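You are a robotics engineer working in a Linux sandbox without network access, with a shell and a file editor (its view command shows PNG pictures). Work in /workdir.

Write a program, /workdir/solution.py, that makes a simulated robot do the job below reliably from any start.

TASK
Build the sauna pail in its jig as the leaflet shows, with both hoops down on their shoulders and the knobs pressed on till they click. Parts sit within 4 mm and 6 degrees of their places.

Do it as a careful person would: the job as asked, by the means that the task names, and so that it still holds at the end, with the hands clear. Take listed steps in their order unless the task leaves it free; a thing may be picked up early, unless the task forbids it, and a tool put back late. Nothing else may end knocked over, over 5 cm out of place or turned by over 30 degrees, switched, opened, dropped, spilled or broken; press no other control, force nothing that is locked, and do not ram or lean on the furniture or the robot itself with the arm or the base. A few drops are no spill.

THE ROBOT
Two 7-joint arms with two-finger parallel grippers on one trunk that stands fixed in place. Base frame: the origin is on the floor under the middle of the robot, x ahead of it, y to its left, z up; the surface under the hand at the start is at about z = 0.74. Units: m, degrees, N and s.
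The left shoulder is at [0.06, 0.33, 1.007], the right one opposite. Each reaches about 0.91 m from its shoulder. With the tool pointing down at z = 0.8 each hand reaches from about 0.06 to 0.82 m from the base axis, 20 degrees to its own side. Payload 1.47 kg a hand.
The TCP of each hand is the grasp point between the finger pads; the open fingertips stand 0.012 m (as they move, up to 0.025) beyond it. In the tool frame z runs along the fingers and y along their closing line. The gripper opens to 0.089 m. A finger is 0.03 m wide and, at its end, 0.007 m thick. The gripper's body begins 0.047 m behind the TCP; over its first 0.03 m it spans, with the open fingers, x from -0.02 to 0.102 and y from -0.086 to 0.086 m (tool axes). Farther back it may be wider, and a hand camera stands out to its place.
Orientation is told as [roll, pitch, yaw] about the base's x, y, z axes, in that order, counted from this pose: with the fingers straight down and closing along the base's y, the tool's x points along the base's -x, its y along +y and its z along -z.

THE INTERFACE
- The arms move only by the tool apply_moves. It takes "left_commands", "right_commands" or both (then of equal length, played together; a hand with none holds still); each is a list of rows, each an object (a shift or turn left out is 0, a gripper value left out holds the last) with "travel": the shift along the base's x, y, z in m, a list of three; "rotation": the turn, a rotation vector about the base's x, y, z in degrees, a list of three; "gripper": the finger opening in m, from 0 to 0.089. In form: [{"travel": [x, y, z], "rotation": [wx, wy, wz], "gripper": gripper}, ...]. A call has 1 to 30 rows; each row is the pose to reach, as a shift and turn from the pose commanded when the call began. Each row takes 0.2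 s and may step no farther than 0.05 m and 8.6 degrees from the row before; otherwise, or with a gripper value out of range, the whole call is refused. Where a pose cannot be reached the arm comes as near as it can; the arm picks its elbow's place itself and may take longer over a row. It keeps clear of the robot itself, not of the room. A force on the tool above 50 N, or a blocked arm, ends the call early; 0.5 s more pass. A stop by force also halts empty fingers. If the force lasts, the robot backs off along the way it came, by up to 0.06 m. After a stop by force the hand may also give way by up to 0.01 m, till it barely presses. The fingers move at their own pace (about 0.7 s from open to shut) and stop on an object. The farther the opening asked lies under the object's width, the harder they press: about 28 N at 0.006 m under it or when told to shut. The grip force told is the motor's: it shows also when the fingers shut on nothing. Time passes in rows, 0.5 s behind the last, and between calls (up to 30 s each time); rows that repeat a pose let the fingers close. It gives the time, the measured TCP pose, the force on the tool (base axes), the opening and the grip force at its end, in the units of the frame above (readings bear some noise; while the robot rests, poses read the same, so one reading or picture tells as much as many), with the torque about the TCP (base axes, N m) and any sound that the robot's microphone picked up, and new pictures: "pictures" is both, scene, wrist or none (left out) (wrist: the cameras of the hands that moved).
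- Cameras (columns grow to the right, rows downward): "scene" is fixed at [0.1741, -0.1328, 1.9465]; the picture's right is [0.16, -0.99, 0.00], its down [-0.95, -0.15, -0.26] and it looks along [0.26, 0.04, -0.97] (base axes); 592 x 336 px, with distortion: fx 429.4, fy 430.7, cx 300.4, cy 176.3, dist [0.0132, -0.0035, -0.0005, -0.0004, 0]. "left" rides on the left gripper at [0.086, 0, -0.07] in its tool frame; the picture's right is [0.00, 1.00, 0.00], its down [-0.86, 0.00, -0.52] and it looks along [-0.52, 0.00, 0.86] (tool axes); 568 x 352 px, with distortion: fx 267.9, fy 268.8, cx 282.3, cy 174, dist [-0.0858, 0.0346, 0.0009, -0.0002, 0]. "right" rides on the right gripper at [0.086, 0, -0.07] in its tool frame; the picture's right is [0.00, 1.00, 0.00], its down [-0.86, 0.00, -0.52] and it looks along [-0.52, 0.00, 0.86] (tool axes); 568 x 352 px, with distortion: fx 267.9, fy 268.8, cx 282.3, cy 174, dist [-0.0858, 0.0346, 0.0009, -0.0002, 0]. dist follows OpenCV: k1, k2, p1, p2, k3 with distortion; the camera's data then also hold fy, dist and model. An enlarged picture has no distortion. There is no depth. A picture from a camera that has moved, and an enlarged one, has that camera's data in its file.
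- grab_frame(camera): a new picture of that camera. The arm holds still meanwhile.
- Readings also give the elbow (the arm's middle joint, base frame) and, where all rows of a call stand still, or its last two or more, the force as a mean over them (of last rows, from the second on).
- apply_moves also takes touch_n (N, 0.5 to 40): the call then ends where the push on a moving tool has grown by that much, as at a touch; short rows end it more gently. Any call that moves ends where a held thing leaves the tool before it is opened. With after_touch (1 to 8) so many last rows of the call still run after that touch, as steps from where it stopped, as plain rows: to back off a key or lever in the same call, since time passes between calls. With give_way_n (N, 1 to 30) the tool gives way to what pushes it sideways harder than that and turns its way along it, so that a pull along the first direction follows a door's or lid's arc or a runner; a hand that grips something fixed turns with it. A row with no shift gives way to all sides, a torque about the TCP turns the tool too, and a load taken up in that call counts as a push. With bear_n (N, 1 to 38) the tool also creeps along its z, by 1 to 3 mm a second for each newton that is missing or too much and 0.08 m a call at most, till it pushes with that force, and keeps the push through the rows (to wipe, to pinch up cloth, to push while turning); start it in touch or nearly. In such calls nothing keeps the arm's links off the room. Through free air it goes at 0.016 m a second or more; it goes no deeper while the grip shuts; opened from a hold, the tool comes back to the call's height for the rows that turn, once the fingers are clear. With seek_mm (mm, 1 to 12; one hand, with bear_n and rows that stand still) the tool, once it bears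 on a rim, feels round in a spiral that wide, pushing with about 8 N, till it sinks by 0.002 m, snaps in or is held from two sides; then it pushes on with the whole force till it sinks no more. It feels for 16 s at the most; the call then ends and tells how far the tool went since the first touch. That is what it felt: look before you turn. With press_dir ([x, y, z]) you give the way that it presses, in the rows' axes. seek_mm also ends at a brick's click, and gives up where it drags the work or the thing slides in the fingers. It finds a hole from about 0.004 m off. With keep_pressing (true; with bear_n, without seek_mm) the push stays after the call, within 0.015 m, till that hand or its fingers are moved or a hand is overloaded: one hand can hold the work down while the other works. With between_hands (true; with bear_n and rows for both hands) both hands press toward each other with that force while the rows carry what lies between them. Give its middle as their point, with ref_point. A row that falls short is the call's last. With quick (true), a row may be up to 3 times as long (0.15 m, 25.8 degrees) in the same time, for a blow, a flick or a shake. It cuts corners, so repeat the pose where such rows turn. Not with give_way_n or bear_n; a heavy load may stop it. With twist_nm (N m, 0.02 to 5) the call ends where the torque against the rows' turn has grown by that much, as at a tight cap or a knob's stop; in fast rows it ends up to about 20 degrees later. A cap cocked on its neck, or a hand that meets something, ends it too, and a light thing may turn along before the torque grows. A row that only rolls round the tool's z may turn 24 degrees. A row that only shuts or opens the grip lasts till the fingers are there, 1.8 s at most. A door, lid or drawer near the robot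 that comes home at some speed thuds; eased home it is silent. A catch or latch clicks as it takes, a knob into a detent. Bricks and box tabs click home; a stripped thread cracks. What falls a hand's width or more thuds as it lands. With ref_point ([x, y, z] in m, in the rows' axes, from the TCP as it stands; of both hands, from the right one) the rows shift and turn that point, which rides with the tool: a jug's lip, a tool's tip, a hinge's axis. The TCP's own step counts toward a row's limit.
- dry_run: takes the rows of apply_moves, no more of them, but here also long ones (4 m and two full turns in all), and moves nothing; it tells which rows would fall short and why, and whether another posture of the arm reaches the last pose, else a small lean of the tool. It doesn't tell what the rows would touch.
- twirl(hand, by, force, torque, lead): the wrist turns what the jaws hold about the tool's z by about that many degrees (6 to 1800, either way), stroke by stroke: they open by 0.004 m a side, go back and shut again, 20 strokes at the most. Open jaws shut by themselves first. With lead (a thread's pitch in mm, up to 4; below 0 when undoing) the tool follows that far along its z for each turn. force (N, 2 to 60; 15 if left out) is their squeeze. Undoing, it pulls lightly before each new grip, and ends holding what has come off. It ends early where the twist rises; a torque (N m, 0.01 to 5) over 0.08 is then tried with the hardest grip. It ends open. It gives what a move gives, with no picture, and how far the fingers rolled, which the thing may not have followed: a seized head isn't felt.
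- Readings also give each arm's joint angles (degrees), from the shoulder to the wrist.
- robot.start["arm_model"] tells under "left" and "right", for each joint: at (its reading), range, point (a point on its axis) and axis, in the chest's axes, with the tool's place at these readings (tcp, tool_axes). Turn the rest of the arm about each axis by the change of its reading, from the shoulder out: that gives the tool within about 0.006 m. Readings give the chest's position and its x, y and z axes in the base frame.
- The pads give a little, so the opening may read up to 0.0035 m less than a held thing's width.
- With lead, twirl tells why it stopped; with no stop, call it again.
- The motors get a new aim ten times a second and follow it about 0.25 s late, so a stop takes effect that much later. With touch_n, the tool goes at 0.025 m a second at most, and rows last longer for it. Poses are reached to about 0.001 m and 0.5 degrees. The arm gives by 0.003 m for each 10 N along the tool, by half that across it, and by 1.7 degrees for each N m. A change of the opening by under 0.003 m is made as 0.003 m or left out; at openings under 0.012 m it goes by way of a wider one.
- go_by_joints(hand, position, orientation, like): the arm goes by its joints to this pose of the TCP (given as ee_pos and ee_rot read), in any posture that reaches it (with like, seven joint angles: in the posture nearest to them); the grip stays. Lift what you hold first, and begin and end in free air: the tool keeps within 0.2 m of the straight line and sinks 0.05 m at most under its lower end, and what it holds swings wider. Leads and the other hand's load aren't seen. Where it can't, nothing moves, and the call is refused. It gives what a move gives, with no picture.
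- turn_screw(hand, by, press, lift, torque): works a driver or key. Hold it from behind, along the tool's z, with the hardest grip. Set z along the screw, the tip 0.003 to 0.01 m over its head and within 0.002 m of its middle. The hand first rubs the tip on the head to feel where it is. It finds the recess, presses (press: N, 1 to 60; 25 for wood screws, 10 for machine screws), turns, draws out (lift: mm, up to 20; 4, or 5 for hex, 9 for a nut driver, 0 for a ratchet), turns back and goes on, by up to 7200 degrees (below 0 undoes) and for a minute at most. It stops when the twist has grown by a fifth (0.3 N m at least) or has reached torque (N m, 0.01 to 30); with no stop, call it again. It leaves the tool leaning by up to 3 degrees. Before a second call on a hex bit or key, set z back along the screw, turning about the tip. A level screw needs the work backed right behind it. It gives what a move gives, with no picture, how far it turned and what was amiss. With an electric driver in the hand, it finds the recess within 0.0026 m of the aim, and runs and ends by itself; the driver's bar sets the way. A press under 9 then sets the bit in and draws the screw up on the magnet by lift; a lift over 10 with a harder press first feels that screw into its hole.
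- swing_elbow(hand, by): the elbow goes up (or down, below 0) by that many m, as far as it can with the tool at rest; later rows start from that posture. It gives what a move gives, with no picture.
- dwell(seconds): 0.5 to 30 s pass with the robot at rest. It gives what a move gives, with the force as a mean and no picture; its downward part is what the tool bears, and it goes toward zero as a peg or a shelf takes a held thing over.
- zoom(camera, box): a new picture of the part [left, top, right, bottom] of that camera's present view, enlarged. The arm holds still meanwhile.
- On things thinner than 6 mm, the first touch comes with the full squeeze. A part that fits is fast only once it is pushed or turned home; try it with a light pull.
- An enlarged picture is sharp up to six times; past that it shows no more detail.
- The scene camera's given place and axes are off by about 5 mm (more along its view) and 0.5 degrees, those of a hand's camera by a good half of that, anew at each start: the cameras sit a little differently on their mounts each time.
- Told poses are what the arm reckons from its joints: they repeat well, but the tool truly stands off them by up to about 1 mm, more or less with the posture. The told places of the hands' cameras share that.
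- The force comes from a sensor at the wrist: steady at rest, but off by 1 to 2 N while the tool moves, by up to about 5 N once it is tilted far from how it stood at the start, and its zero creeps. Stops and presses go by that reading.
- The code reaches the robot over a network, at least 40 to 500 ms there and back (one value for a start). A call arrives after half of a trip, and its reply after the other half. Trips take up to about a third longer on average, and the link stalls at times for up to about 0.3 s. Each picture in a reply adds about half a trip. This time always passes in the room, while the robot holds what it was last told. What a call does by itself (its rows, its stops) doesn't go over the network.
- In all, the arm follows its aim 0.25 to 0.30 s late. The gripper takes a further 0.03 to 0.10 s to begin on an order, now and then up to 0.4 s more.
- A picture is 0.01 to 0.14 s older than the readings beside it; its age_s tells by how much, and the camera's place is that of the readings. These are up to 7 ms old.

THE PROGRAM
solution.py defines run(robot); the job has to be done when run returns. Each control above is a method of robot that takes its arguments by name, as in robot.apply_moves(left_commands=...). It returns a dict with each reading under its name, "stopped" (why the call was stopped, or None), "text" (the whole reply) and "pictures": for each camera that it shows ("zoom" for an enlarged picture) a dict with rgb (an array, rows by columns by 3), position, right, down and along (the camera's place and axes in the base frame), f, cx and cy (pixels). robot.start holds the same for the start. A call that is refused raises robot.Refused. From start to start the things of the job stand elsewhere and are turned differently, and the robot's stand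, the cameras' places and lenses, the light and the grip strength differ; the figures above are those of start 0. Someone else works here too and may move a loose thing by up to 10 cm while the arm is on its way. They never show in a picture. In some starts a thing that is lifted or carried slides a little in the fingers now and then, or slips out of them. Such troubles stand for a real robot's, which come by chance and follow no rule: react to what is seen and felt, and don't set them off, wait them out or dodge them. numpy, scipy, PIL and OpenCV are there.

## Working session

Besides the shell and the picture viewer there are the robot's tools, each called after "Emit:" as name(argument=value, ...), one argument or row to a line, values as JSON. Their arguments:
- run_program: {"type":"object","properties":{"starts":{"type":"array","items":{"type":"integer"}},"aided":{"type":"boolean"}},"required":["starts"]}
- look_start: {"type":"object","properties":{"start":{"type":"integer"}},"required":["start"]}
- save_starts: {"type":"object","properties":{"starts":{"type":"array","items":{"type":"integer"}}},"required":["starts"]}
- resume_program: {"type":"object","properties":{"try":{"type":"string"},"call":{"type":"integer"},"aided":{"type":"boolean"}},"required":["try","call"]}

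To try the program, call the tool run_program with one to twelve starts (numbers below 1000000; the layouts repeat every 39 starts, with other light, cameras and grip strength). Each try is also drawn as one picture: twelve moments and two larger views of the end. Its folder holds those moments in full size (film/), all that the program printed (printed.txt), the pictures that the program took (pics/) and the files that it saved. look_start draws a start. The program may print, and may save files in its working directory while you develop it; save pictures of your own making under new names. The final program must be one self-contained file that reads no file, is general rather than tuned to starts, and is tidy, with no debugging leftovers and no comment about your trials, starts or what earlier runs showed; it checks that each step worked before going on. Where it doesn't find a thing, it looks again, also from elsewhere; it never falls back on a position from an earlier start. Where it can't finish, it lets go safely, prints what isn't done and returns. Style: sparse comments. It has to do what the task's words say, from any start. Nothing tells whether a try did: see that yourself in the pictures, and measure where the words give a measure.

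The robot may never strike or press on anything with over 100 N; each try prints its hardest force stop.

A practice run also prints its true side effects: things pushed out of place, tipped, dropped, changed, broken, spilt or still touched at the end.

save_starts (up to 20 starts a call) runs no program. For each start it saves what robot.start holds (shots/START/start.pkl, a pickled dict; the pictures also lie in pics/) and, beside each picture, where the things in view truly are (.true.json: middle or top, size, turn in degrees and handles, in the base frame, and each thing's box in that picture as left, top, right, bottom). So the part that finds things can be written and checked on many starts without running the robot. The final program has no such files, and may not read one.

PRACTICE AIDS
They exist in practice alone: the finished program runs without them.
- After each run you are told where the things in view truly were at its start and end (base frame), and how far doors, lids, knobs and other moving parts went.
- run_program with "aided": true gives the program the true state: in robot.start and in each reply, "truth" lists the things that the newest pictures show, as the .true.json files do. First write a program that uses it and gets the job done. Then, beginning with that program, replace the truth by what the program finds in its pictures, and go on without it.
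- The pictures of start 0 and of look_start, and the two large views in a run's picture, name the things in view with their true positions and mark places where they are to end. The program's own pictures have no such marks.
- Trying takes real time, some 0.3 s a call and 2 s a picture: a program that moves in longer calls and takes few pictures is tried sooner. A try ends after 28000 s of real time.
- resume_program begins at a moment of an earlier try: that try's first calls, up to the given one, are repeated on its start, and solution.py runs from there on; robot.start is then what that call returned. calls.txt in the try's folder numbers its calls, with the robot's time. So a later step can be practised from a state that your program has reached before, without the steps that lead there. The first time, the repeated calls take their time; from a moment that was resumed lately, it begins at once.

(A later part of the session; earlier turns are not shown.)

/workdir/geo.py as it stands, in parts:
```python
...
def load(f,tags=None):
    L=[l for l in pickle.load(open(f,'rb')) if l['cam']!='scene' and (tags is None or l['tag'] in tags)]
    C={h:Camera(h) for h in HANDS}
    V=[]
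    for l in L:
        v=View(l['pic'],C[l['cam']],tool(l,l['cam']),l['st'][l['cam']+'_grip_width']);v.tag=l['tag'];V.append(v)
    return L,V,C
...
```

```bash
cd /workdir && cat src/e_scene.py
```

```text
# ---------------------------------------------------------------- finding things

KIT = {'short': 12, 'tall': 2, 'wide': 1, 'narrow': 1, 'bar': 1, 'knob': 2}
STAVES, HOOPS = ('short', 'tall'), ('wide', 'narrow')
FREE = (5, 5, 5, 6, 6, 6)
VOXEL = 0.004
HALF_TURNS = (np.eye(3), rz(180), rx(180), ry(180))


def top_view(views, points, colour):
    """The mean odds of a colour at these points, over the views that have them in sight."""
    total, count = np.zeros(points.shape[:-1]).ravel(), 0.05
    for view in views:
        v, u, _, seen = view.pixels(points.reshape(-1, 3))
        total, count = total + view.odds[colour][v, u] / 255 * seen, count + seen
    return (total / count).reshape(points.shape[:-1]).astype(np.float32)


def nearest_views(thing, views, count):
    points = thing.skin()[::20]
    worth = [view.shows(thing, points).mean() * np.sqrt(view.f[0]) / np.linalg.norm(view.T[:3, 3] - thing.middle)
             for view in views]
    return [views[i] for i in np.argsort(worth)[::-1][:count] if worth[i] > 0]


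def flipped(thing, R):
    middle = thing.solid.middle
    return Thing(thing.kind, thing.T @ pose(middle - R @ middle, R))


def frame_about(axis):
    """A rotation whose z is this axis and whose x points as far up as it can."""
    y = unit(np.cross(axis, UP) + [1e-6, 0, 0])
    return np.array([np.cross(y, axis), y, axis]).T


def tilt(T):
    return np.degrees(np.arccos(np.clip(T[2, 2], -1, 1)))


def lowest(T, solid):
    return put(T, solid.corners)[:, 2].min()


def levelled(T):
    return pose(T[:3, 3], rz(heading(T[:2, 0] + [T[1, 1], -T[0, 1]])))


def fits(thing, place, within=3.0):
    """Whether a part sits in a place of the pail, to so many mm; a hoop's whole rim has to be down."""
    T, middle = inv(place) @ thing.T, thing.solid.middle
    off = np.linalg.norm(put(T, middle) - middle) / MM
    if thing.kind in HOOPS:
        return off < within and T[2, 3] / MM + HOOP_RADIUS[thing.kind] * np.radians(tilt(T)) < within + 0.5
    yaw = 0 if thing.kind == 'knob' else wrap(heading(T[:, 0]), 180 if thing.kind == 'bar' else 360)
    return off < within and max(tilt(T), abs(yaw)) < 1.5 * within


def best_fit(kind, starts, views, leeway, favour=0.02):
    """The best of the fits from these poses, with some favour for the first."""
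    guesses = [Thing(kind, T) for T in starts]
    for guess in guesses:
        guess.quality = refine([guess], views, leeway, (3, 2, 1), guess.T)
    return max(guesses, key=lambda guess: guess.quality + favour * (guess is guesses[0]))


class Scene:
    """Where the jig, the racks, the leaflet, the table and the parts are."""

    def __init__(self):
        self.outline = None
        self.fixtures, self.built, self.loose = [], [], []
        self.blocked, self.noticed = [], []
        self.random = np.random.default_rng(1)

    @property
    def things(self):
        return self.fixtures + self.built + self.loose

    @property
    def jig(self):
        return self.fixtures[0].T

    @property
    def table(self):
        return self.jig[2, 3]

    def slot(self, k):
        return self.jig @ pose(R=rz(90 + k * PITCH)) @ pose(np.array([APOTHEM, 0, GROOVE_FLOOR]) * MM)

    def slot_of(self, stave):
        return self.slot(round((heading(put(inv(self.jig), stave.T[:3, 3])) - 90) / PITCH))

    def variant(self, loose, built=None):
        """The scene as it would be with other parts."""
        scene = copy.copy(self)
        scene.loose, scene.built = loose, built or self.built
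        return scene

    def stage(self, views):
        return [view.stage(self.things) for view in views]

    def find_jig(self, views):
        """A pale disc in a brown ring."""
        points = grid((0.1, 0.95), (-0.6, 0.6), TABLE + 0.029, 0.004)
        r = np.hypot(*np.mgrid[-25:26, -25:26]) * 4
        disc, ring = (np.float32(mask / mask.sum()) for mask in (r < 64, (r > 73) & (r < 98)))
        score = np.minimum(cv2.filter2D(top_view(views, points, PALE), -1, disc),
                           cv2.filter2D(top_view(views, points, BROWN), -1, ring))
        if score.max() < 0.45:
            return False
        self.fixtures = [Thing(kind, pose([*points.reshape(-1, 3)[score.argmax(), :2], TABLE])) for kind in JIG]
        self.fit_jig(views, (12, 8, 5), (), 0)
        return True

    def fit_jig(self, views, reaches, cameras, yaw=3):
        fitted = [thing for thing in self.fixtures if thing.kind in ('base', 'rim', 'rack')]
        quality = refine(fitted, self.stage(views), (10, 10, 0, 0, 0, yaw), reaches, self.jig, cameras, 100)
        self.fixtures[2].T = self.jig
        return quality

    def find_racks(self, views):
        """Long brown blocks near the jig, with felt around them."""
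        step, (x, y) = 0.004, self.jig[:2, 3]
        points = grid((x - 0.36, x + 0.36), (y - 0.5, y + 0.5), self.table + 0.02, step)
        brown = (top_view(views, points, BROWN) - top_view(views, points, FELT))
        brown *= np.linalg.norm(points[..., :2] - (x, y), axis=-1) > 0.108
        cells = np.stack(np.mgrid[-48:49, -48:49], -1) * step
        yaws, scores = np.arange(-90, 90, 2.0), []
        for yaw in yaws:
            out = (np.abs(cells @ rz(yaw)[:2, :2]) - SOLIDS['rack'].corners.max(0)[:2]).max(-1)
            block, border = (mask / mask.sum() for mask in (out < 0, (out > 0.004) & (out < 0.025)))
            scores.append(cv2.filter2D(brown, -1, np.float32(block - 0.7 * border), borderType=0))
        scores = np.array(scores)
        scores *= np.minimum(1, self.inset(points) / 0.03).clip(0)
        for _ in range(2):
            k, i, j = np.unravel_index(scores.argmax(), scores.shape)
            T = pose([*points[i, j, :2], self.table], rz(yaws[k]))
            if scores[k, i, j] > 0.45:
                racks = [Thing('rack', T @ pose([slide, 0, 0])) for slide in (0, -0.008, 0.008)]
                fits = [refine([rack], self.stage(views), (6, 6, 0, 0, 0, 3), (6, 3, 2)) for rack in racks]
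                self.fixtures.append(racks[np.argmax(fits)])
            scores[:, (np.abs(put(inv(T), points)[..., :2]) < (0.3, 0.06)).all(-1)] = 0

    def find_heading(self, views):
        """The base's corners give the jig's heading up to a stave's width; the racks along it tell which one holds."""
        base = self.fixtures[0]
        rough = [heading(thing.T[:, 0]) for thing in self.fixtures if thing.kind == 'rack'] or [0.0]
        turned = [Thing('base', pose(base.T[:3, 3], rz(np.mean(rough) + yaw))) for yaw in np.arange(-12, 13, 4.0)]
        fits = [refine([thing], self.stage(views), (0.5, 0.5, 0, 0, 0, 3), (2, 1.5), thing.T) for thing in turned]
        yaw = np.mean(rough) + wrap(heading(turned[np.argmax(fits)].T[:, 0]) - np.mean(rough), PITCH)
        self.fixtures[:3] = [Thing(kind, pose(base.T[:3, 3], rz(yaw))) for kind in JIG]

    def find_table(self, views):
        points = grid((0.0, 1.3), (-1.2, 1.2), self.table, 0.008)
        felt = ndimage.binary_opening(top_view(views, points, FELT) > 0.62, iterations=2)
        labels, _ = ndimage.label(felt)
        abreast = np.abs(put(inv(self.jig), points)[..., 0]) < 0.1
        sizes = np.bincount(labels[abreast & felt])
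        spots = put(inv(self.jig), points[np.isin(labels, np.flatnonzero(sizes > 0.1 * sizes.max()))])
        low, high = np.percentile(spots[:, :2], [0.3, 99.7], axis=0)
        self.outline = low, high

    def inset(self, points):
        """How far inside the table's edge these points are."""
        spots = put(inv(self.jig), points)[..., :2]
        return np.minimum(spots - self.outline[0], self.outline[1] - spots).min(-1)

    def find_leaflet(self, views):
        """A leaning sheet beyond the jig: white, or brownish in shade."""
        s, t = (a.ravel() for a in np.meshgrid(np.arange(-0.17, 0.6, 0.06), np.arange(-0.27, 0.28, 0.02)))
        points = s[:, None] * SOLIDS['leaflet'].corners[4] * [1, 0, 1] + t[:, None] * [0, 1, 0]
        points[:, 2] = np.maximum(points[:, 2], 0)
        sign = np.where((s > 0) & (np.abs(t) < 0.214), 1.0, -1.5)
        best = self.jig @ pose([0.26, 0, 0])
        for dx, dy, yaw in ((0.02, 0.04, 0), (0.005, 0.01, 4), (0.002, 0.003, 1)):
            poses = [best @ pose([i * dx, j * dy, 0], rz(k * yaw))
                     for i, j, k in itertools.product(range(-5, 6), range(-5, 6), range(-2, 3) if yaw else [0])]
            spots = np.array([put(T, points) for T in poses])
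            best = poses[((top_view(views, spots, PAPER) + top_view(views, spots, BROWN)) @ sign).argmax()]
        self.fixtures.append(Thing('leaflet', best))

    def evidence(self, view):
        """Per pixel, how much better a pale, red or dark thing would account for it than the staged things do."""
        expected = np.array([thing.solid.colour for thing in view.staged] + [FELT], np.uint8)[view.label]
        expected[(view.label < 0) & (self.inset(self.ground(view)) < 0)] = PAPER
        odds = view.odds * np.float32(1 / 255)
        fitting = [odds[FELT], odds[PALE], odds[BROWN] + 0.3 * odds[DARK], odds[RED], odds[DARK] + odds[RED],
                   odds[PAPER] + odds[FELT] + 0.5 * (odds[PALE] + odds[RED] + odds[DARK])]
        fit = np.max([cv2.dilate(np.uint8(expected == c), None) * fitting[c] for c in range(6)], 0)
        fit = np.maximum(fit, odds[FELT])
        gains = [np.log((mine + 0.05) / (fit + 0.05))
                 for mine in (odds[PALE], cv2.dilate(odds[RED], None), odds[DARK] + 0.3 * odds[RED])]
        return {colour: np.minimum(gain, 2 * gain) for colour, gain in zip((PALE, RED, DARK), gains)}

    def changed(self, view):
        """What in this view isn't as it was thought to be, if anything. Each spot is reported only once."""
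        def news(spots, least):
            if self.noticed:
                spots = spots[cKDTree(self.noticed).query(spots)[0] > 0.02]
            self.noticed += list(spots) if len(spots) >= least else []
            return len(spots) >= least

        view.stage(self.things)
        for thing in self.loose:
            felt, hidden = view.felt[view.area(thing)], view.blind[view.label == view.staged.index(thing)].sum()
            if len(felt) > max(hidden, 200 if thing.kind in HOOPS else 40) and felt.mean() > 0.6 and news(thing.middle[None], 1):
                return f'a {NAMES[thing.kind]} is gone'
        ground = self.ground(view)
        bare = (view.label < 0) & ~view.blind & (view.rgb[..., 2] < 235) & (self.inset(ground) > 0.02)
        bare = cv2.erode(np.uint8(bare), None, iterations=4) & (put(inv(self.fixtures[-1].T), ground)[..., 0] < -0.03)
        strange = cv2.erode(bare & np.uint8(view.odds[PALE] // 2 + view.odds[RED] // 2 > 100), None)
        if news(ground[strange > 0], 150):
            return 'something has turned up'

    def ground(self, view):
        """Where each pixel's ray meets the table's plane."""
        x, y = view.rays((0, 0), view.size)
        ray = np.stack(np.broadcast_arrays(x, y, np.float32(1)), -1) @ view.T[:3, :3].T.astype(np.float32)
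        return view.T[:3, 3] + ray * ((self.table - view.T[2, 3]) / np.minimum(ray[..., 2:], -1e-3))

    def volumes(self, views):
        """The mean evidence for each colour in a grid of voxels over the table."""
        origin, shape = self.jig[:3, 3] + [-0.34, -0.66, VOXEL / 2], (175, 330, 52)
        total, count = np.zeros((shape[2], *shape[:2], 3), np.float32), np.full((shape[2], *shape[:2]), 1.5, np.float32)
        i, j = np.indices(shape[:2], np.float32)
        for view in self.stage(views):
            limit = np.where(view.blind, 0, np.minimum(view.depth, 9)).astype(np.float32)
            view.gains = self.evidence(view)
            layers = cv2.merge([*view.gains.values(), limit])
            K = np.array([[view.f[0], 0, view.c[0]], [0, view.f[1], view.c[1]], [0, 0, 1]])
            P = K @ inv(view.T)[:3]
            for k in range(shape[2]):
                H = np.c_[P[:, 1] * VOXEL, P[:, 0] * VOXEL, P @ [*origin + UP * k * VOXEL, 1]]
                layer = cv2.warpPerspective(layers, H, shape[1::-1], flags=cv2.WARP_INVERSE_MAP | cv2.INTER_NEAREST)
                depth = np.float32(H[2, 0]) * j + np.float32(H[2, 1]) * i + np.float32(H[2, 2])
                seen = (depth > 0.05) & (depth < layer[..., 3])
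                total[k] += layer[..., :3] * seen[..., None]
                count[k] += seen
        return {colour: Volume(origin, (total[..., n] / count).transpose(1, 2, 0))
                for n, colour in enumerate((PALE, RED, DARK))}

    def missing(self):
        kinds = [thing.kind for thing in self.built + self.loose]
        return [kind for kind, count in KIT.items() for _ in range(count - kinds.count(kind))]

    def find_parts(self, views):
        """Adds the parts that these views show and that aren't known yet, then reconsiders the doubtful ones."""
        known, tried = list(self.loose), []
        for _ in range(3):
            before = len(self.loose)
            for colour, volume in self.volumes(views).items():
                failures = 0
                while failures < 2 + 3 * any(SOLIDS[kind].colour == colour for kind in self.missing()):
                    seed = volume.seed()
                    if seed is None:
                        break
                    if any(colour == c and np.linalg.norm(seed - p) < 0.01 for c, p in tried):
                        continue
                    thing = self.part_at(seed, [k for k in KIT if SOLIDS[k].colour == colour], volume, views)
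                    if thing:
                        volume.clear(thing)
                        self.loose.append(thing)
                        self.stage(views)
                    else:
                        failures += 1
                        tried.append((colour, seed))
            for thing in self.loose[before:]:
                if tilt(thing.T) > 1 or thing.quality < 0.3:
                    self.reconsider(thing, views)
            if len(self.loose) == before:
                break
        for kind, count in KIT.items():
            rivals = sorted((t for t in self.loose if t.kind == kind), key=lambda t: -(t in known) - t.quality * t.cover)
            for thing in rivals[count - sum(t.kind == kind for t in self.built):]:
                print('surplus', thing.kind, thing.middle.round(3), round(tilt(thing.T)), thing.quality, thing.cover)  # DEV
                self.loose.remove(thing)

    def from_jig(self, thing):
        return np.linalg.norm((thing.skin() - self.jig[:3, 3])[:, :2], axis=1).min()

    def encircles(self, hoop):
        return np.linalg.norm((hoop.middle - self.jig[:3, 3])[:2]) < 0.015 and hoop.middle[2] < self.table + 0.135

    def cover(self, thing, views):
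        """How well the colours in these views bear a part out."""
        for view in views:
            view.gains = self.evidence(view.stage([other for other in self.things if other is not thing]))
        gain, area = np.sum([view.gain(thing) for view in views] + [(0, 1e-9)], 0)
        return gain / area

    def see_through(self, thing, views):
        """The share of a part's pixels that show the felt instead; pale wood in shade passes for brown."""
        felt = [view.felt[view.area(thing)] for view in self.stage(views)]
        return np.concatenate(felt + [[False]]).mean()

    def recheck(self, thing, views):
        """Fits a loose part afresh to some close views."""
        self.stage(views)
        if thing.kind == 'knob':
            self.settle_knob(thing, views)
        else:
            thing.quality = self.settle(thing, views, (3, 2, 1))
        thing.cover = self.cover(thing, views)

    def settle_knob(self, knob, views):
        """A knob's outline tells whether it lies on its side, and its dark bore whether it stands on its head."""
        def fitted(R):
            T = pose(knob.middle - R @ knob.solid.middle, R)
            guess = Thing('knob', shifted(T, (lowest(knob.T, knob.solid) - lowest(T, knob.solid)) * UP))
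            for view in views:
                view.stage([other for other in self.things if other is not knob] + [guess])
            return refine([guess], views, (5, 5, 1, 0, 0, 12 * (abs(R[2, 2]) < 0.7)), (3, 2, 1, 0.6)), guess.T

        now = fitted(knob.T[:3, :3])
        other = max(map(fitted, [np.eye(3)] + [rz(yaw) @ ry(-90) for yaw in range(0, 360, 30)]), key=lambda fit: fit[0])
        knob.quality, knob.T = other if other[0] > 1.06 * now[0] else now
        if abs(knob.T[2, 2]) > 0.7:
            bore, face = (sample(views[-1].rgb, views[-1].project(knob.middle + circle(r, KNOB_HEIGHT / 2) * MM)[None]).sum(-1)
                          for r in (1.5, 7.5))
            print('  bore', round(np.median(bore) / np.percentile(face, 25), 2))  # DEV
            if (np.median(bore) < 0.7 * np.percentile(face, 25)) != (knob.T[2, 2] < 0):
                knob.quality, knob.T = fitted(knob.T[:3, :3] @ rx(180))

    def follow(self, thing, views):
        """Fits a part that was slid along the table, and may have lagged or turned."""
        guesses = [Thing(thing.kind, pose(thing.middle + [x, y, 0], rz(yaw)) @ shifted(thing.T, -thing.middle))
                   for x, y, yaw in itertools.product((0, 0.008, -0.008), (0, 0.008, -0.008), (0, 9, -9, 18, -18))]
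        for view in views:
            view.stage([other for other in self.things if other is not thing])
        thing.T = max(guesses, key=lambda guess: refine([guess], views, (6, 6, 0.5, 1, 1, 8), (6, 4, 2, 1))).T

    def measure_built(self, views, close=True):
        """Fits each part of the pail to the views, and forgets those that they don't show."""
        for view in self.stage(views) if close else ():
            rim = Thing('rim', self.jig)
            refine([rim], [view.stage([t for t in self.things if t.kind != 'rim'] + [rim])], (1, 1, 0, 0, 0, 0), (2, 1), most=300)
            view.told = self.jig @ inv(rim.T) @ view.told
            view.patches.clear()
        for thing in list(self.built):
            near = nearest_views(thing, self.stage(views), 6)
            for view in near:
                view.stage([other for other in self.things if other is not thing])
            if thing.kind in STAVES:
                leeway, pivot = (0.5, 0.7, 0.7, 1.2, 1.5, 1), self.slot_of(thing) @ pose(0.012 * UP)
                starts = [pivot @ pose(R=ry(lean)) @ pose(-0.012 * UP) for lean in (0, 1.4, -1.4, -3.5, *np.arange(4, 19, 2))]
                best = best_fit(thing.kind, starts[:3], near, leeway)
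                if best.quality < 0.25:
                    best = best_fit(thing.kind, [best.T] + starts[3:], near, (1.5, 1, 1, 2, 2, 2), 0.08)
            elif thing.kind in HOOPS and thing.seated and not close:
                best = thing
            else:
                cocked = [pose(0.007 * UP, turn(rz(yaw) @ [5, 0, 0])) for yaw in range(0, 360, 60) if thing.kind in HOOPS]
                best = best_fit(thing.kind, [thing.T] + [thing.T @ T for T in cocked], near, (1.5, 1.5, 4, 3, 3, 1))
            thing.T, thing.quality = best.T, best.quality
            thing.cover = self.cover(thing, near)
            if self.see_through(thing, near) > 0.04 if thing.kind == 'short' else thing.cover < -0.5:
                print('dropping', thing.kind, thing.quality, thing.cover)  # DEV
                self.built.remove(thing)
        self.stage(views)

    def part_at(self, seed, kinds, volume, views):
        """The part that best accounts for the evidence around this point, if any does."""
        found = [(*volume.search(kind, volume.guesses(kind, seed, self.table, self.random), self.random), kind)
                 for kind in kinds]
        guesses = []
        for score, T, kind in found:
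            if score > max(0.2, 0.7 * max(f[0] for f in found)):
                guesses += [Thing(kind, volume.search(kind, flipped(Thing(kind, T), R).T[None], self.random, 0.4)[1])
                            for R in HALF_TURNS[:4 if kind in STAVES else 1]]
                guesses += self.rest_poses(Thing(kind, T))
        thing = guesses and self.best_of(guesses, views)
        if thing:
            core = put(thing.T, thing.solid.core)
            shared = max((other.solid.distance(put(inv(other.T), core)) < 0).mean() for other in self.things)
            if thing.quality > 0.18 and thing.cover > 0.3 and shared < 0.15 and not self.printed(thing):
                return thing

    def printed(self, thing):
        """Whether this is only a picture on the leaflet, or something behind it."""
        spots = [put(inv(other.T), thing.middle) for other in self.fixtures if other.kind == 'leaflet']
        return any(x > 0.566 * z - 0.008 and abs(y) < 0.24 for x, y, z in spots)

    def rest_poses(self, thing):
        """The ways that a part near this pose could stand or lie."""
        axis, middle = thing.T[:3, 0 if thing.kind == 'bar' else 2], thing.middle
        if thing.kind == 'bar':
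            turns = [frame_about(axis) @ ry(-90) @ rx(roll) for roll in (90, 180)]
        elif thing.kind in STAVES and abs(axis[2]) < 0.9:
            turns = [frame_about(way * axis) @ rz(roll) for way in (1, -1) for roll in (0, 180)]
        else:
            upright = [levelled(flipped(thing, R).T)[:3, :3] for R in HALF_TURNS[2 * (axis[2] < 0):][:2]]
            return [Thing(thing.kind, pose([*(middle - R @ thing.solid.middle)[:2], self.table], R))
                    for R in upright[:1 + (thing.kind in STAVES)]]
        return [Thing(thing.kind, pose(middle - R @ thing.solid.middle, R)) for R in turns]

    def reconsider(self, thing, views):
        """Tries the other ways that a part could lie, given all the rest."""
        self.loose.remove(thing)
        near = self.stage(nearest_views(thing, views, 8))
        for view in near:
            view.gains = self.evidence(view)
        best = self.best_of([Thing(thing.kind, thing.T)] + self.rest_poses(thing), near)
        if thing.kind in STAVES and tilt(best.T) > 20:
            slides = [Thing(best.kind, best.T @ pose(slide * UP)) for slide in (0, -0.025, -0.012, 0.012, 0.025)]
            best = self.best_of(slides, near)
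            best = self.best_of([flipped(best, R @ rz(roll)) for R in HALF_TURNS for roll in (0, 90)], near)
            best = self.best_of([Thing(best.kind, best.T @ pose([x, y, 0])) for x, y in
                                 ((0, 0), (0.007, 0), (-0.007, 0), (0, 0.008), (0, -0.008))], near)
        thing.T, thing.quality, thing.cover = best.T, best.quality, best.cover
        self.loose.append(thing)
        self.stage(views)

    def best_of(self, guesses, views, reaches=(6, 4, 2.5, 1.5)):
        near = nearest_views(guesses[0], views, 8)
        worth = []
        for thing in guesses:
            thing.quality = self.settle(thing, near, reaches)
            gain, area = np.sum([view.gain(thing) for view in near] + [(0, 1e-9)], 0)
            sunk = self.table - lowest(thing.T, thing.solid)
            thing.cover = gain / area
            likely = 0.5 if thing.kind not in STAVES and tilt(thing.T) > 1 else 0.7 if sunk > 0.004 else 1
            worth.append(likely * thing.quality * max(gain, 0))
        return guesses[np.argmax(worth)]

    def settle(self, thing, views, reaches):
        """Fits a loose part to the views; one that all but stands on the table is stood on it."""
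        if thing.kind not in STAVES and thing.T[2, 2] < -0.7:
            thing.T = flipped(thing, rx(180)).T
        standing = tilt(thing.T) < 0.5 and abs(thing.T[2, 3] - self.table) < MM
        quality = refine([thing], views, (5, 5, 0.2, 0, 0, 6) if standing else FREE, reaches)
        if tilt(thing.T) < 2.5 and abs(thing.T[2, 3] - self.table) < 0.004:
            middle, thing.T = thing.middle, levelled(thing.T)
            thing.T[:3, 3] += np.r_[(middle - thing.middle)[:2], self.table - thing.T[2, 3]]
            quality = 1.1 * refine([thing], views, (3, 3, 0.2, 0, 0, 5), reaches[-2:])
        return quality


class Volume:
    """Evidence for one colour, voxel by voxel."""

    def __init__(self, origin, values):
        self.origin, self.values = origin, np.ascontiguousarray(np.maximum(values, -1.5))
        self.cells = np.argwhere(self.values > 0.5)
        self.density = ndimage.uniform_filter(np.maximum(self.values, 0), 3)[tuple(self.cells.T)]

    def seed(self):
        """The densest spot that hasn't been handed out yet."""
        if len(self.cells) and self.density.max() > 0.3:
            cell = self.cells[self.density.argmax()]
            self.density[np.abs(self.cells - cell).max(1) < 5] = 0
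            return self.origin + cell * VOXEL

    def clear(self, thing):
        points = put(inv(thing.T), self.origin + self.cells * VOXEL)
        near = np.flatnonzero(np.linalg.norm(points - thing.solid.middle, axis=1) < thing.solid.radius + 0.02)
        distance = thing.solid.distance(points[near])
        self.density[near[distance < 0.008]] = 0
        self.values[tuple(self.cells[near[distance < 0.003]].T)] = -0.5

    def score(self, points, poses):
        cells = (poses[:, :3, :3] @ points.T + (poses[:, :3, 3] - self.origin)[..., None]) / VOXEL
        cells = np.rint(cells).astype(np.int32).transpose(1, 0, 2)
        values = self.values.take(np.ravel_multi_index(cells, self.values.shape, mode='clip'))
        return np.where(cells[2] < 0, -1.5, values).mean(1)

    def guesses(self, kind, seed, table, random, n=3000):
        """Poses through the seed: a third standing on the table, a third lying flat, a third any way."""
        core = SOLIDS[kind].core
        poses = np.tile(np.eye(4), (n, 1, 1))
        angles = np.c_[random.choice([0, 90, 180], n), np.full(n, 90 * (kind in STAVES)), random.uniform(0, 360, n)]
        angles[::3, :2] = 0
        angles[1::3, :2] = random.uniform(0, 360, (n // 3, 2)) if kind not in HOOPS else random.normal(0, 8, (n // 3, 2))
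        poses[:, :3, :3] = Rotation.from_euler('zyz', angles, degrees=True).as_matrix()
        poses[:, :3, 3] = seed - np.einsum('nij,nj->ni', poses[:, :3, :3], core[random.integers(len(core), size=n)])
        poses[::3, 2, 3] = table
        return poses

    def search(self, kind, poses, random, boldness=1.0):
        """The best score and pose that a random search from these poses finds."""
        solid = SOLIDS[kind]
        scores = self.score(solid.core[::3], poses)
        for size in boldness * np.array([1, 0.8, 0.6, 0.45, 0.3, 0.2, 0.15]):
            parents = np.repeat(poses[np.argsort(scores)[-10:]], 40 if len(poses) > 1 else 400, 0)
            steps = np.tile(np.eye(4), (len(parents), 1, 1))
            angles = random.normal(0, size, (len(parents), 3)) * ([8, 8, 25] if kind in STAVES else [8, 6, 8])
            steps[:, :3, :3] = Rotation.from_rotvec(angles, degrees=True).as_matrix()
            steps[:, :3, 3] = random.normal(0, 0.006 * size, (len(parents), 3))
            steps[:, :3, 3] += solid.middle - steps[:, :3, :3] @ solid.middle
            steps[::40] = np.eye(4)
            poses = parents @ steps
            scores = self.score(solid.core, poses)
        return scores.max(), poses[scores.argmax()]
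```

```bash
cd /workdir && cat src/f_rig.py src/h_look.py
```

```text
# ---------------------------------------------------------------- robot

class Rig:
    """The robot's controls, in terms of 4x4 tool poses."""

    def __init__(self, robot):
        self.robot, self.now, self.clicks = robot, robot.start, 0
        self.arm = {hand: Arm(robot.start, hand) for hand in HANDS}
        self.cameras = {name: Camera(name) for name in HANDS}

    def tool(self, hand):
        R = Rotation.from_euler('xyz', self.now[hand + '_ee_rot'], degrees=True).as_matrix()
        return pose(self.now[hand + '_ee_pos'], R @ DOWN)

    def joints(self, hand):
        return np.array(self.now[hand + '_joint angles'])

    def opening(self, hand):
        return self.now[hand + '_grip_width']

    def force(self, hand):
        return np.array(self.now.get(hand + '_mean force') or self.now[hand + '_ft_force'])

    def call(self, control, **arguments):
        reply = control(**arguments)
        self.clicks += any(sound in str(reply.get('heard')) for sound in ('snap', 'click'))
        return reply

    def act(self, control, **arguments):
        """Tells why the call was stopped or refused, if it was."""
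        try:
            self.now = self.call(control, **arguments)
        except self.robot.Refused as refusal:
            return str(refusal)
        return self.now['stopped']

    def rest(self):
        self.act(self.robot.dwell, seconds=0.5)

    def play(self, hand, poses, grip=None, **options):
        """One call of rows through these poses; tells why it stopped early, if it did."""
        start = self.tool(hand)
        rows = [{'travel': (T[:3, 3] - start[:3, 3]).tolist(), 'rotation': rotvec(T[:3, :3] @ start[:3, :3].T).tolist()}
                for T in poses]
        if grip is not None:
            rows[0]['gripper'] = float(np.clip(grip, 0, 0.089))
        return self.act(self.robot.apply_moves, **{hand + '_commands': rows}, **options)

    def move(self, hand, *corners, step=0.03, **options):
        """Straight from corner to corner, with a pause at each so that none is cut."""
        poses, last = [], self.tool(hand)
        for T in corners:
            if gap(last, T)[0] > 0.002 or T is corners[-1]:
                poses += polyline([last, T], step, 7.0)[1:] + [T] * (T is not corners[-1] and step > 0.01)
                last = T
        for first in range(0, len(poses), 30):
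            stopped = self.play(hand, poses[first:first + 30], **options)
            if stopped:
                return stopped

    def go(self, hand, *corners, **options):
        stopped = self.move(hand, *corners, **options)
        if stopped or gap(self.tool(hand), corners[-1])[0] > 0.006:
            raise Mishap(stopped or 'the arm fell short')

    def arrive(self, hand, T, **options):
        """Goes to a pose and corrects what is left over."""
        self.go(hand, T, T.copy(), **options)
        distance, angle = gap(self.tool(hand), T)
        if distance > 0.5 * MM or angle > 0.35:
            self.go(hand, T, T.copy())

    def press(self, hand, T, force):
        """Pushes down toward T till it clicks or bears this force, and eases off. Tells whether it clicked.

        The arm gives sideways under load, so each small step also steers back to the plumb line.
        """
        clicks, idle = self.clicks, self.force(hand)[2]

        def step(rise):
            return self.play(hand, [pose([*T[:2, 3], self.tool(hand)[2, 3] + rise], T[:3, :3])] * 2)

        self.move(hand, T, step=0.001, touch_n=4)
        for _ in range(30):
            print('   ', ((self.tool(hand) - T)[:3, 3] / MM).round(1), self.force(hand), self.opening(hand), self.now.get('heard'))  # DEV
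            if self.clicks > clicks or self.force(hand)[2] - idle > force or self.tool(hand)[2, 3] < T[2, 3] or step(-0.0025):
                break
        for _ in range(15):
            if self.force(hand)[2] - idle > 2.5:
                step(0.006)
        return self.clicks > clicks

    def grip(self, hand, opening):
        self.play(hand, [self.tool(hand)], grip=opening)

    def swing(self, hand, T, q):
        angles = Rotation.from_matrix(T[:3, :3] @ DOWN).as_euler('xyz', degrees=True)
        return self.act(self.robot.go_by_joints, hand=hand, position=T[:3, 3].tolist(), orientation=angles.tolist(),
                        like=np.asarray(q).tolist())

    def view(self, name, picture):
        return View(picture, self.cameras[name], self.tool(name), self.opening(name))

    def picture(self, name, points=None, most=6.0):
        """A new view; with points, enlarged to what they span."""
        camera = self.cameras[name]
        if points is not None:
            uv = camera.raw_pixels(self.tool(name), points)
            low, high = np.maximum(uv.min(0) - 8, 0), np.minimum(uv.max(0) + 8, camera.size)
            half = camera.size / 2 * max(((high - low) / camera.size).max(), 1 / most)
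            if half[0] < 0.42 * camera.size[0]:
                middle = np.clip((low + high) / 2, half, camera.size - half)
                box = np.r_[middle - half, middle + half].round().astype(int).tolist()
                return self.view(name, self.call(self.robot.zoom, camera=name, box=box)['pictures']['zoom'])
        return self.view(name, self.call(self.robot.grab_frame, camera=name)['pictures'][name])


def polyline(corners, step, degrees):
    poses = [corners[0]]
    for A, B in zip(corners, corners[1:]):
        distance, angle = gap(A, B)
        n = int(np.ceil(max(distance / step, angle / degrees, 1e-6)))
        poses += [blend(A, B, (i + 1) / n) for i in range(n)]
    return poses


def aimed(eye, target, roll):
    """The tool pose that puts its camera at the eye, looking at the target."""
    along = unit(np.asarray(target) - eye)
    right = unit(np.cross(UP, along + [1e-4, 0, 0]))
    right = unit(right - along * (right @ along))
    return pose(eye, np.array([right, np.cross(along, right), along]).T @ rz(roll)) @ inv(MOUNT)


# ---------------------------------------------------------------- getting about and looking round

# Eye and target of the left camera, from the jig; the right one takes their mirror images.
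SURVEY = (((-0.30, 0.10, 0.38), (-0.05, 0.12)), ((-0.26, 0.45, 0.38), (-0.03, 0.38)), ((-0.08, 0.66, 0.38), (0, 0.36)),
          ((0.18, 0.48, 0.40), (0, 0.33)), ((-0.03, 0.30, 0.44), (0, 0.30)), ((0.19, 0.14, 0.40), (0, 0.14)),
          ((0.02, 0.00, 0.40), (0.12, 0.15)), ((-0.14, -0.06, 0.38), (-0.06, 0.20)))
SIDE = {'left': 1, 'right': -1}


class Looker:
    """Moves the arms through the free air above the table and keeps the scene up to date."""

    def __init__(self, robot):
        self.rig, self.scene = Rig(robot), Scene()
        self.parked, self.views = set(), []
        self.held = self.origin = None

    def rise(self, hand):
        """Takes the hand from wherever it is up to the free air."""
        rig = self.rig
        tool = rig.tool(hand)
        drop = tool[2, 3] - put(tool, self.outline(hand))[:, 2].min()
        if tool[2, 3] - drop < CEILING - 0.01:
            lane = Planner(rig.arm, self.scene).lane(hand, [tool], rig.joints(hand), self.outline(hand))
            rig.move(hand, *(lane[0][1:] if lane else [pose([*tool[:2, 3], CEILING + drop], tool[:3, :3])]))

    def outline(self, hand):
        """The corners of the gripper and of what it holds, in the tool's frame."""
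        corners = gripper(self.rig.opening(hand)).corners
        return np.r_[corners, put(self.held.T, self.held.solid.corners)] if self.held else corners

    def travel(self, hand, T, q, detours=3):
        for other in HANDS:
            if other != hand and other not in self.parked:
                self.park(other)
        self.rise(hand)
        self.swing(hand, T, q, detours)

    def swing(self, hand, T, q, detours=3):
        """By the joints to a pose in the free air, by way of higher ones where the hand would dip."""
        rig, arm = self.rig, self.rig.arm[hand]
        self.parked.discard(hand)
        postures = np.linspace(rig.joints(hand), q, 21)
        path = arm.forward(postures)[0]
        dips = CEILING - (path[:, 2, :3] @ self.outline(hand).T).min(1) - path[:, 2, 3]
        i = 3 + dips[3:-3].argmax()
        if dips[i] <= 0.035 or not detours:
            clock, stopped, i = rig.now['clock'], rig.swing(hand, T, q), 10
            if not stopped:
                return
            if rig.now['clock'] > clock or not detours:
                raise Mishap(stopped)
        lane = Planner(rig.arm, self.scene).lane(hand, [path[i]], postures[i], self.outline(hand))
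        if lane:
            self.swing(hand, lane[0][-1], lane[1], detours - 1)
        self.swing(hand, T, q, detours - 1 if lane else 0)

    def park(self, hand):
        T = pose([0.25, 0.6 * SIDE[hand], 1.15], rz(-40 * SIDE[hand]) @ DOWN)
        self.rise(hand)
        self.swing(hand, T, self.rig.arm[hand].postures(T)[0][0])
        self.parked.add(hand)

    def look(self, hand, eye, target):
        """Brings the hand's camera near the eye point, aimed at the target; tells whether it got there."""
        arm = self.rig.arm[hand]
        inward = unit((arm.point[0] - eye) * [1, 1, 0])
        ways = itertools.product((0, 0.04, 0.08, 0.12, 0.16, -0.04, -0.08, -0.12), (0, 20, -20, 45, -45, 80, -80, 120, -120, 180))
        tools = np.array([aimed(eye + pull * inward, target, roll)
                          for pull, roll in sorted(ways, key=lambda way: 1500 * abs(way[0]) + abs(way[1]))])
        for T, q, ok in zip(tools, *arm.postures(tools)):
            corners = put(T, gripper(0.089).corners)
            apart = np.linalg.norm((corners - arm.point[0])[:, :2], axis=1).min()
            if ok and arm.slack(q) > 10 and corners[:, 2].min() > CEILING - 0.009 and apart > 0.14:
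                try:
                    self.travel(hand, T, q)
                except Mishap:
                    continue
                self.rig.rest()
                return True
        return False

    def find_jig(self):
        views = []
        for hand, eye, target in (('left', (0.33, 0, 1.25), (0.5, -0.07)), ('left', (0.5, 0.12, 1.22), (0.5, -0.07)),
                                  ('left', (0.4, 0.3, 1.25), (0.5, 0.25)), ('right', (0.4, -0.3, 1.25), (0.5, -0.3)),
                                  ('right', (0.55, -0.1, 1.2), (0.65, 0))):
            if self.look(hand, np.array(eye), (*target, TABLE)):
                views.append(self.rig.picture(hand))
            if len(views) > 1 and self.scene.find_jig(views):
                return
        raise Mishap('the jig was not found')

    def survey(self, turned, more=False):
        """Pictures from all round, afresh or in addition to the last ones. The first also set the cameras right."""
        rig, scene = self.rig, self.scene
        first, centre = scene.outline is None, scene.jig[:3, 3]
        ring = centre + np.r_[circle(105, 0), circle(105, 32)] * MM
        self.views, close = self.views if more else [], []
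        for hand in sorted(HANDS, key=lambda hand: hand in self.parked):
            mirror = np.array([1, SIDE[hand], 1])
            if rig.opening(hand) < 0.08:
                self.rise(hand)
                rig.grip(hand, 0.089)
            for k, (eye, target) in enumerate(SURVEY):
                target = np.array([*target, 0])
                if self.look(hand, centre + mirror * (target + rz(turned) @ (eye - target)), centre + mirror * target):
                    self.views.append(rig.picture(hand))
                    if first and k in (0, 5):
                        close.append(rig.picture(hand, ring))
            for angle in (-130, -40, 50, 140) if first else ():
                if self.look(hand, centre + mirror * (rz(angle) @ [0.13, 0, 0.365]), centre + 0.03 * UP):
                    close.append(rig.picture(hand, ring))
        scene.loose, cameras = [], list(rig.cameras.values())
        del scene.fixtures[3:]
        if first:
            scene.fit_jig(close, (6, 4, 3), cameras, 0)
            scene.find_table(self.views)
        scene.find_racks(self.views)
        if first:
            scene.find_heading(close)
            scene.fit_jig(close + self.views, (3, 2, 1.5), cameras)
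            for rack in scene.fixtures[3:]:
                refine([rack], scene.stage(self.views), (3, 3, 0, 0, 0, 2), (2, 1.5))
            scene.fit_jig(close + self.views, (1.5, 1), cameras)
        scene.find_leaflet(self.views)
        scene.measure_built(self.views, close=False)
        scene.find_parts(self.views)

    def glance(self, hand):
        """A wide picture; a mishap if it shows that things have moved."""
        self.rig.rest()
        view = self.rig.picture(hand)
        change = self.scene.changed(view)
        if change:
            raise Mishap(change)
        return view
```

```bash
cd /workdir && cat src/i_hand.py
```

```text
# ---------------------------------------------------------------- handling parts

class Handler(Looker):
    """Picks parts up, measures how they sit in the fingers, and puts them down."""

    def enter(self, visit, lane):
        """Goes to the upper end of a lane; one that can't be got to is shunned from then on."""
        try:
            self.travel(visit.hand, lane[0][-1], lane[1])
        except Mishap:
            if not self.held or self.holding():
                self.scene.blocked.append(visit.tool)
            raise

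    def holding(self):
        return self.held and self.origin.grasp.holds(self.rig.opening(self.origin.hand))

    def approach(self, visit):
        """Brings the open hand to just short of a visit's pose, with a look on the way and one there."""
        _, back, top, _ = visit.empty[0]
        self.enter(visit, visit.empty)
        views = [self.glance(visit.hand)]
        self.rig.go(visit.hand, top, back, grip=max(visit.grasp.opening + 0.02, 0.035))
        return views + [self.glance(visit.hand)]

    def leave(self, visit):
        self.rig.go(visit.hand, *visit.empty[0][2:])

    def close_on(self, visit, *way):
        """Moves the fingers in round a part and shuts them."""
        rig, hand, tool = self.rig, visit.hand, way[-1]
        rig.arrive(hand, rig.arm[hand].eased(way[0] @ STAND_OFF), grip=visit.opening)
        rig.move(hand, *way, step=0.005, touch_n=5)
        if gap(rig.tool(hand), tool)[0] < 0.004:
            rig.arrive(hand, tool)
            rig.grip(hand, 0)
        print('  grip', rig.opening(hand), rig.force(hand), np.round(gap(rig.tool(hand), tool), 4))  # DEV
        if not visit.grasp.holds(rig.opening(hand)):
            self.scene.blocked.append(tool)
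            self.withdraw(hand, visit.opening)
            raise Mishap('the fingers missed a part')

    def withdraw(self, hand, opening):
        self.rig.grip(hand, max(opening, 0.013))
        self.rig.move(hand, self.rig.arm[hand].eased(self.rig.tool(hand) @ STAND_OFF), step=0.01)

    def aim(self, thing, visit):
        """Goes up to a loose part and gives the tool pose on it, or None if a close look shows that the plan won't fit."""
        views, planned = self.approach(visit), thing.T
        self.scene.recheck(thing, views)
        tool = thing.T @ inv(planned) @ visit.tool
        print('  pick', round(thing.quality, 2), round(thing.cover, 2), np.round(gap(tool, visit.tool), 4))  # DEV
        self.note('pick', views[-1].stage(self.scene.things))  # DEV
        distance, angle = gap(tool, visit.tool)
        if thing.quality > 0.15 and thing.cover > 0.2 and distance < 0.005 and angle < 8:
            return tool
        self.leave(visit)
        if thing.quality < 0.2 or thing.cover < 0.2:
            raise Mishap(f'a {NAMES[thing.kind]} is not where it seemed to be')

    def pick(self, thing, visit):
        """Takes the part as planned, and tells whether it did."""
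        rig, scene, hand, tool = self.rig, self.scene, visit.hand, self.aim(thing, visit)
        if tool is None:
            return False
        self.close_on(visit, shifted(tool, max(0, scene.table - lowest(tool, gripper(visit.grasp.width))) * UP))
        scene.loose.remove(thing)
        self.held, self.origin = Thing(thing.kind, inv(visit.grasp.T)), visit
        rig.go(hand, rig.arm[hand].eased(shifted(tool, 0.03 * UP)), step=0.006)
        rig.go(hand, *visit.loaded[0][2:])
        self.fault(hand)  # DEV
        return True

    def tool_for(self, T):
        """The tool pose that puts the held part at T, leaning where that is too high to reach."""
        return self.rig.arm[self.origin.hand].eased(T @ inv(self.held.T), T[:3, 3])

    def part_pose(self, hand):
        return self.rig.tool(hand) @ self.held.T

    def carry(self, visit, height):
        """Brings the held part to this height over its spot."""
        top, over = visit.loaded[0][2], self.tool_for(shifted(visit.spot, height * UP))
        self.enter(visit, visit.loaded)
        self.rig.go(visit.hand, *([top, over] if top[2, 3] > over[2, 3] + 0.01 else [over]))

    def inspect(self, hand, *points):
        """Measures how the part sits in the fingers, where it may have slid or turned; gives the view."""
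        rig, held = self.rig, self.held
        rig.rest()
        view = rig.picture(hand, np.concatenate([put(self.part_pose(hand), held.solid.corners), *points]))
        pads = view.tool @ pose(0.016 * UP)
        down = pads[:3, :3] @ unit(-pads[2, :3] * [1, 0, 1])

        def fitted(swing, slide):
            part = Thing(held.kind, shifted(pads @ pose(R=ry(swing)) @ inv(pads) @ view.tool @ held.T, slide * down))
            view.stage(self.scene.things + [part])
            part.quality = refine([part], [view], (2, 0.5, 2, 1, 3, 1), (3, 2, 1, 0.6), pads, most=200)
            return part.quality - 0.003 * abs(swing) - 0.03 * bool(slide), part

        T0 = held.T  # DEV
        for _ in range(3):
            guesses = [fitted(swing, slide) for slide in (0, 0.005, 0.01) for swing in (0, 8, -8)]
            if max(worth for worth, _ in guesses) < 0.36:
                guesses += [fitted(swing, slide) for slide in (0, 0.007) for swing in (15, -15, 22, -22)]
            part = max(guesses, key=lambda guess: guess[0])[1]
            if part.quality < 0.21:
                self.note('badly', view)  # DEV
                raise Mishap(f'the {NAMES[held.kind]} does not sit in the fingers as it should')
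            swung, held.T = gap(view.tool @ held.T, part.T)[1], inv(view.tool) @ part.T
            if swung < 2.5:
                break
        view.stage(self.scene.things + [part])
        d = inv(pads) @ part.T @ inv(view.tool @ T0) @ pads  # DEV
        print('  held', round(part.quality, 2), [g[1] for g in guesses].index(part), (d[:3, 3] / MM).round(1), rotvec(d[:3, :3]).round(1))  # DEV
        self.note('held', view)  # DEV
        return view

    def sight(self, view, targets, goal):
        """The goal, moved by as much as the things round it seem shifted from here."""
        copies = [Thing(thing.kind, thing.T) for thing in targets]
        view.stage([thing for thing in view.staged if thing not in targets] + copies)
        quality = refine(copies, [view], (1.5, 1.5, 0, 0, 0, 0.1), (2, 1, 0.6), goal, most=max(60, 600 // len(copies)))
        print('  target', round(quality, 2), ((inv(goal) @ copies[0].T @ inv(targets[0].T) @ goal)[:3, 3] / MM).round(1))  # DEV
        self.note('target', view)  # DEV
        return copies[0].T @ inv(targets[0].T) @ goal if quality > 0.15 else goal

    def lower(self, hand, T, touch=4, step=0.0015):
        """Moves the held part to T, or till it touches; tells how far above T it ends."""
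        stopped = self.rig.move(hand, self.tool_for(T), step=step, touch_n=touch)
        if not self.holding():
            raise Mishap(f'the {NAMES[self.held.kind]} slipped out')
        print('  lower', bool(stopped), ((inv(T) @ self.part_pose(hand))[:3, 3] / MM).round(1))  # DEV
        return self.part_pose(hand)[2, 3] - T[2, 3]

    def release(self, visit, T):
        thing, self.held = Thing(self.held.kind, T), None
        self.withdraw(visit.hand, visit.grasp.width + 0.008)
        return thing

    def set_down(self, visit):
        """Leaves the held part on whatever is at the spot. A stave only stays up if it is set down plumb."""
        self.carry(visit, 0.035)
        if self.held.kind in STAVES and tilt(visit.spot) < 3:
            self.inspect(visit.hand)
            self.rig.arrive(visit.hand, self.tool_for(shifted(visit.spot, 0.032 * UP)))
        self.lower(visit.hand, shifted(visit.spot, -0.006 * UP), touch=2.5)
        return self.release(visit, visit.rest)

    def let_go(self):
        """After a mishap: puts back what is still held, and takes the hands up."""
        rig = self.rig
        if self.holding():
            hand = self.origin.hand
            try:
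                self.set_down(self.origin)
            except Mishap:
                if self.holding():
                    drop = lowest(self.part_pose(hand), self.held.solid) - self.scene.table + 0.005
                    rig.move(hand, shifted(rig.tool(hand), -drop * UP), step=0.005, touch_n=3)
                    self.release(self.origin, None)
        self.held = None
        for hand in HANDS:
            self.rise(hand)

    def move_on(self, things, goals, shun=None, dearest=np.inf):
        """Picks up one of these parts and gives the visit at a goal; None if it didn't get that far, False if it can't."""
        self.mark()  # DEV
        choice = Planner(self.rig.arm, self.scene, shun).choose(things, goals)
        if not choice or choice[0] > dearest:
            return False
        _, stops, thing, pick, place = choice
        print(thing.kind, 'stops', stops, pick.hand, thing.middle.round(3), 'tilt', round(tilt(thing.T)), 'tool', round(180 - tilt(pick.tool)), round(180 - tilt(place.tool)), 'w', round(pick.grasp.width / MM), round(pick.cost, 1), round(place.cost, 1), round(choice[0], 1), 'to', place.spot[:3, 3].round(3))  # DEV
        if self.pick(thing, pick):
            if not stops:
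                return place
            self.scene.loose.append(self.set_down(place))
            self.scene.loose[-1].quality = 0.4
            self.leave(place)

    def drag(self, things):
        """Slides one of these parts, under the fingertips, out of a tight spot; tells whether there was a way."""
        rig, planner = self.rig, Planner(self.rig.arm, self.scene)
        for thing in things:
            plan = planner.drag(thing)
            if plan:
                visit, tools = plan
                print('drag', thing.kind, visit.hand, (tools[-1] - tools[0])[:2, 3].round(3))  # DEV
                hand, tool = visit.hand, self.aim(thing, visit)
                if tool is not None:
                    rig.grip(hand, 0)
                    rig.move(hand, shifted(tool, 0.005 * UP), shifted(tool, -0.008 * UP), step=0.004, touch_n=3)
                    start = rig.tool(hand)
                    rig.move(hand, *[shifted(start, (T - tools[0])[:3, 3]) for T in tools[1:]],
                             step=0.004, bear_n=5, press_dir=[0, 0, -1])
                    thing.T = shifted(thing.T, (rig.tool(hand) - start)[:3, 3] * [1, 1, 0])
                    rig.move(hand, rig.arm[hand].eased(shifted(rig.tool(hand), 0.06 * UP)), step=0.01)
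                    rig.grip(hand, 0.06)
                    self.scene.follow(thing, [rig.picture(hand)])
                return True
        return False

    def make_room(self, things, goals):
        """Frees one of these parts, or moves a part that is in its way; tells whether something could be done."""
        if self.drag(things):
            return True
        for thing in things:
            others = Planner(self.rig.arm, self.scene).in_the_way(thing, goals)
            print('in the way of', thing.kind, [(t.kind, t.middle.round(2).tolist()) for t in others])  # DEV
            if others and (self.move_on(others, [], thing) is None or self.drag(others)):
                return True
        return False

    def rescue(self):
        """Sees to a fallen stave that the growing pail would shut in; tells whether it did."""
        scene = self.scene
        fallen = [thing for thing in scene.loose if thing.kind in STAVES and tilt(thing.T) > 20]
        ring = [Thing('short' if k % 7 else 'tall', scene.slot(k)) for k in range(14)]
        later = Planner(self.rig.arm, scene.variant(fallen + [t for t in scene.loose if t.kind not in STAVES], ring))
        for thing in fallen:
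            if thing.later_cost is None:
                choice = later.choose([thing], [])
                thing.later_cost = choice[3].cost if choice else np.inf
        awkward, lost = ([thing for thing in fallen if thing.later_cost >= cost] for cost in (2, np.inf))
        if awkward and self.move_on(awkward, [], dearest=20) is None:
            return True
        return bool(lost) and (self.move_on(lost, []) is None or self.make_room(lost, []))

    def fetch(self, kind, goals):
        """Gets a part of this kind into a hand that can fit it, and gives that hand's visit at a goal.

        What lies across the jig goes first.
        """
        scene = self.scene
        for _ in range(30):
            things, aims = [thing for thing in scene.loose if thing.kind == kind], goals
            across = [thing for thing in scene.loose if scene.from_jig(thing) < 0.092]
            if not things:
                raise Mishap(f'no {NAMES[kind]} is in sight')
            if across:
                things, aims = across, goals if len(across) == 1 and across[0] in things else []
            elif self.rescue():
                continue
            place = self.move_on(things, aims)
            if place:
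                return place
            if place is False and not self.make_room(things, aims):
                break
        raise Mishap(f'no way was found to bring a {NAMES[kind]} to the jig')
```

```bash
cd /workdir && cat x1.py x2.py x3.py x4.py; ls runs | tail -20; python - <<'E'
import pickle
for r,n in (('038_start273',1060),('038_start279',1049)):
    D=pickle.load(open(f'runs/{r}/marks.pkl','rb'))
    print(r,[k for k in D['marks'] if abs(k-n)<120],[i+1 for i,t in enumerate(D['texts']) if t[0]==n])
E
grep -n "@10[0-9][0-9]\|Looking" runs/038_start273/dev.txt | cut -c1-220 | head -20
```

```text
RESUME=('024_start173',177)
def MAIN(b):
    S,rig=b.scene,b.rig
    import random
    for kind,n in (('tall',4),('short',4)):
        for i in range(n):
            t=[t for t in S.loose if t.kind==kind][-1]
            if tilt(t.T)<10:
                P=Planner(rig.arm,S);c=P.clearings(t,False);random.shuffle(c)
                ws=[(w[0],j,w) for j,(sp,_) in enumerate(c[:25]) for w in [P.transfer(t,t.T,sp,GRASPS[kind])] if w and (abs(sp[2,1])>0.9)==(i==1)]
                _,a,p=min(ws)[2];print('lay',kind,p.spot[2,:2].round(1))
                if not b.pick(t,a): continue
                t=b.set_down(p);t.quality=0.4;S.loose.append(t);b.leave(p)
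            for _ in range(2):
                if t in S.loose: b.move_on([t],[])
            t=S.loose[-1];T0=t.T;rig.rest();v=rig.picture(b.origin.hand);S.recheck(t,[v]);b.note('stood',v.stage(S.things))
            print('STOOD',round(t.quality,2),round(t.cover,2),np.round(gap(T0,t.T),4))

RESUME=('028_start221',449)
def run(robot):
    D=pickle.load(open('/workdir/runs/030_start261/marks.pkl','rb'))
    spy=_Spy(robot);spy.start={**D['start'],**robot.start}
    rig=Rig(spy);h='right'
    def see():
        r=robot.grab_frame(camera='right')
        return [(t['centre'],t['tilt'],t['yaw'],t['foot_top_z']) for t in r['truth'] if 'tall' in t['name'] and t['centre'][0]>0.7][0]
    foot=pose([0.772,0.123,0.748],rz(-135))
    def leaned(T,foot,a): return foot@pose(R=ry(a))@inv(foot)@T
    T=leaned(rig.tool(h),foot,0.6)
    for a,d in LEANS:
        rig.arrive(h,T);f0=rig.force(h)
        rig.move(h,shifted(T,-0.014*UP),step=0.0015,touch_n=2.5);f=rig.force(h)
        rig.play(h,[shifted(rig.tool(h),d*MM*UP)]*3);f1=rig.force(h)
        rig.play(h,[shifted(rig.tool(h),0.0001*UP)],grip=0.0436)
        s2=[see() for _ in range(4)];print(d,(f-f0).round(1),(f1-f0).round(1),[(round(put(inv(foot),s[0])[0]/MM,1),s[1]) for s in s2],'next',a)
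        rig.act(robot.dwell,seconds=1.5)
        if see()[1]>3: return
        rig.grip(h,0);T=leaned(shifted(rig.tool(h),0.008*UP),foot,a);rig.go(h,shifted(rig.tool(h),0.008*UP))
LEANS=[(-1,d) for d in (2,2,2,2,2,2,1.5,1.5,1.5,1.5,1.5,1.5,3,3,3,3,1,1,1,1,1)]
FAULT={'knob':[1,0,1],'bar':[1],'wide':[1],'narrow':[1]}
030_start270
030_start272
031_start261
032_start261
033_start261
034_start261
035_start261
036_start261
037_start274
037_start275
037_start278
037_start283
037_start284
037_start298
037_start299
038_start273
038_start276
038_start277
038_start279
038_start280
038_start273 [951, 1002, 1029, 1046, 1060, 1110, 1125, 1175] [1058]
038_start279 [940, 947, 997, 1033, 1049, 1100, 1127] [1049]
127:Looking again: injected drop of wide.
147:Looking again: injected drop of narrow.
161:Looking again: injected drop of bar.
178:Looking again: injected drop of knob.
180:@1002  knob stops 0 right [ 0.597 -0.327  0.749] tilt 0 tool 0 0 w 22 0.0 0.0 0.0 to [ 0.528 -0.01   0.939]
187:@1029 press   target 0.41 [0.6 0.1 0. ]
193:@1046  knob stops 0 right [ 0.454 -0.405  0.749] tilt 0 tool 0 0 w 22 0.0 0.0 0.0 to [ 0.53  -0.149  0.939]
196:Looking again: injected drop of knob.
197:@1060 stock stock 18 built; missing [] []
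201:Looking again: the fingers missed a part.
206:Looking again: the fingers missed a part.
234:Looking again: a knob would not go on its peg.
240:Looking again: the knob does not sit in the fingers as it should.
269:Looking again: a knob would not go on its peg.
```

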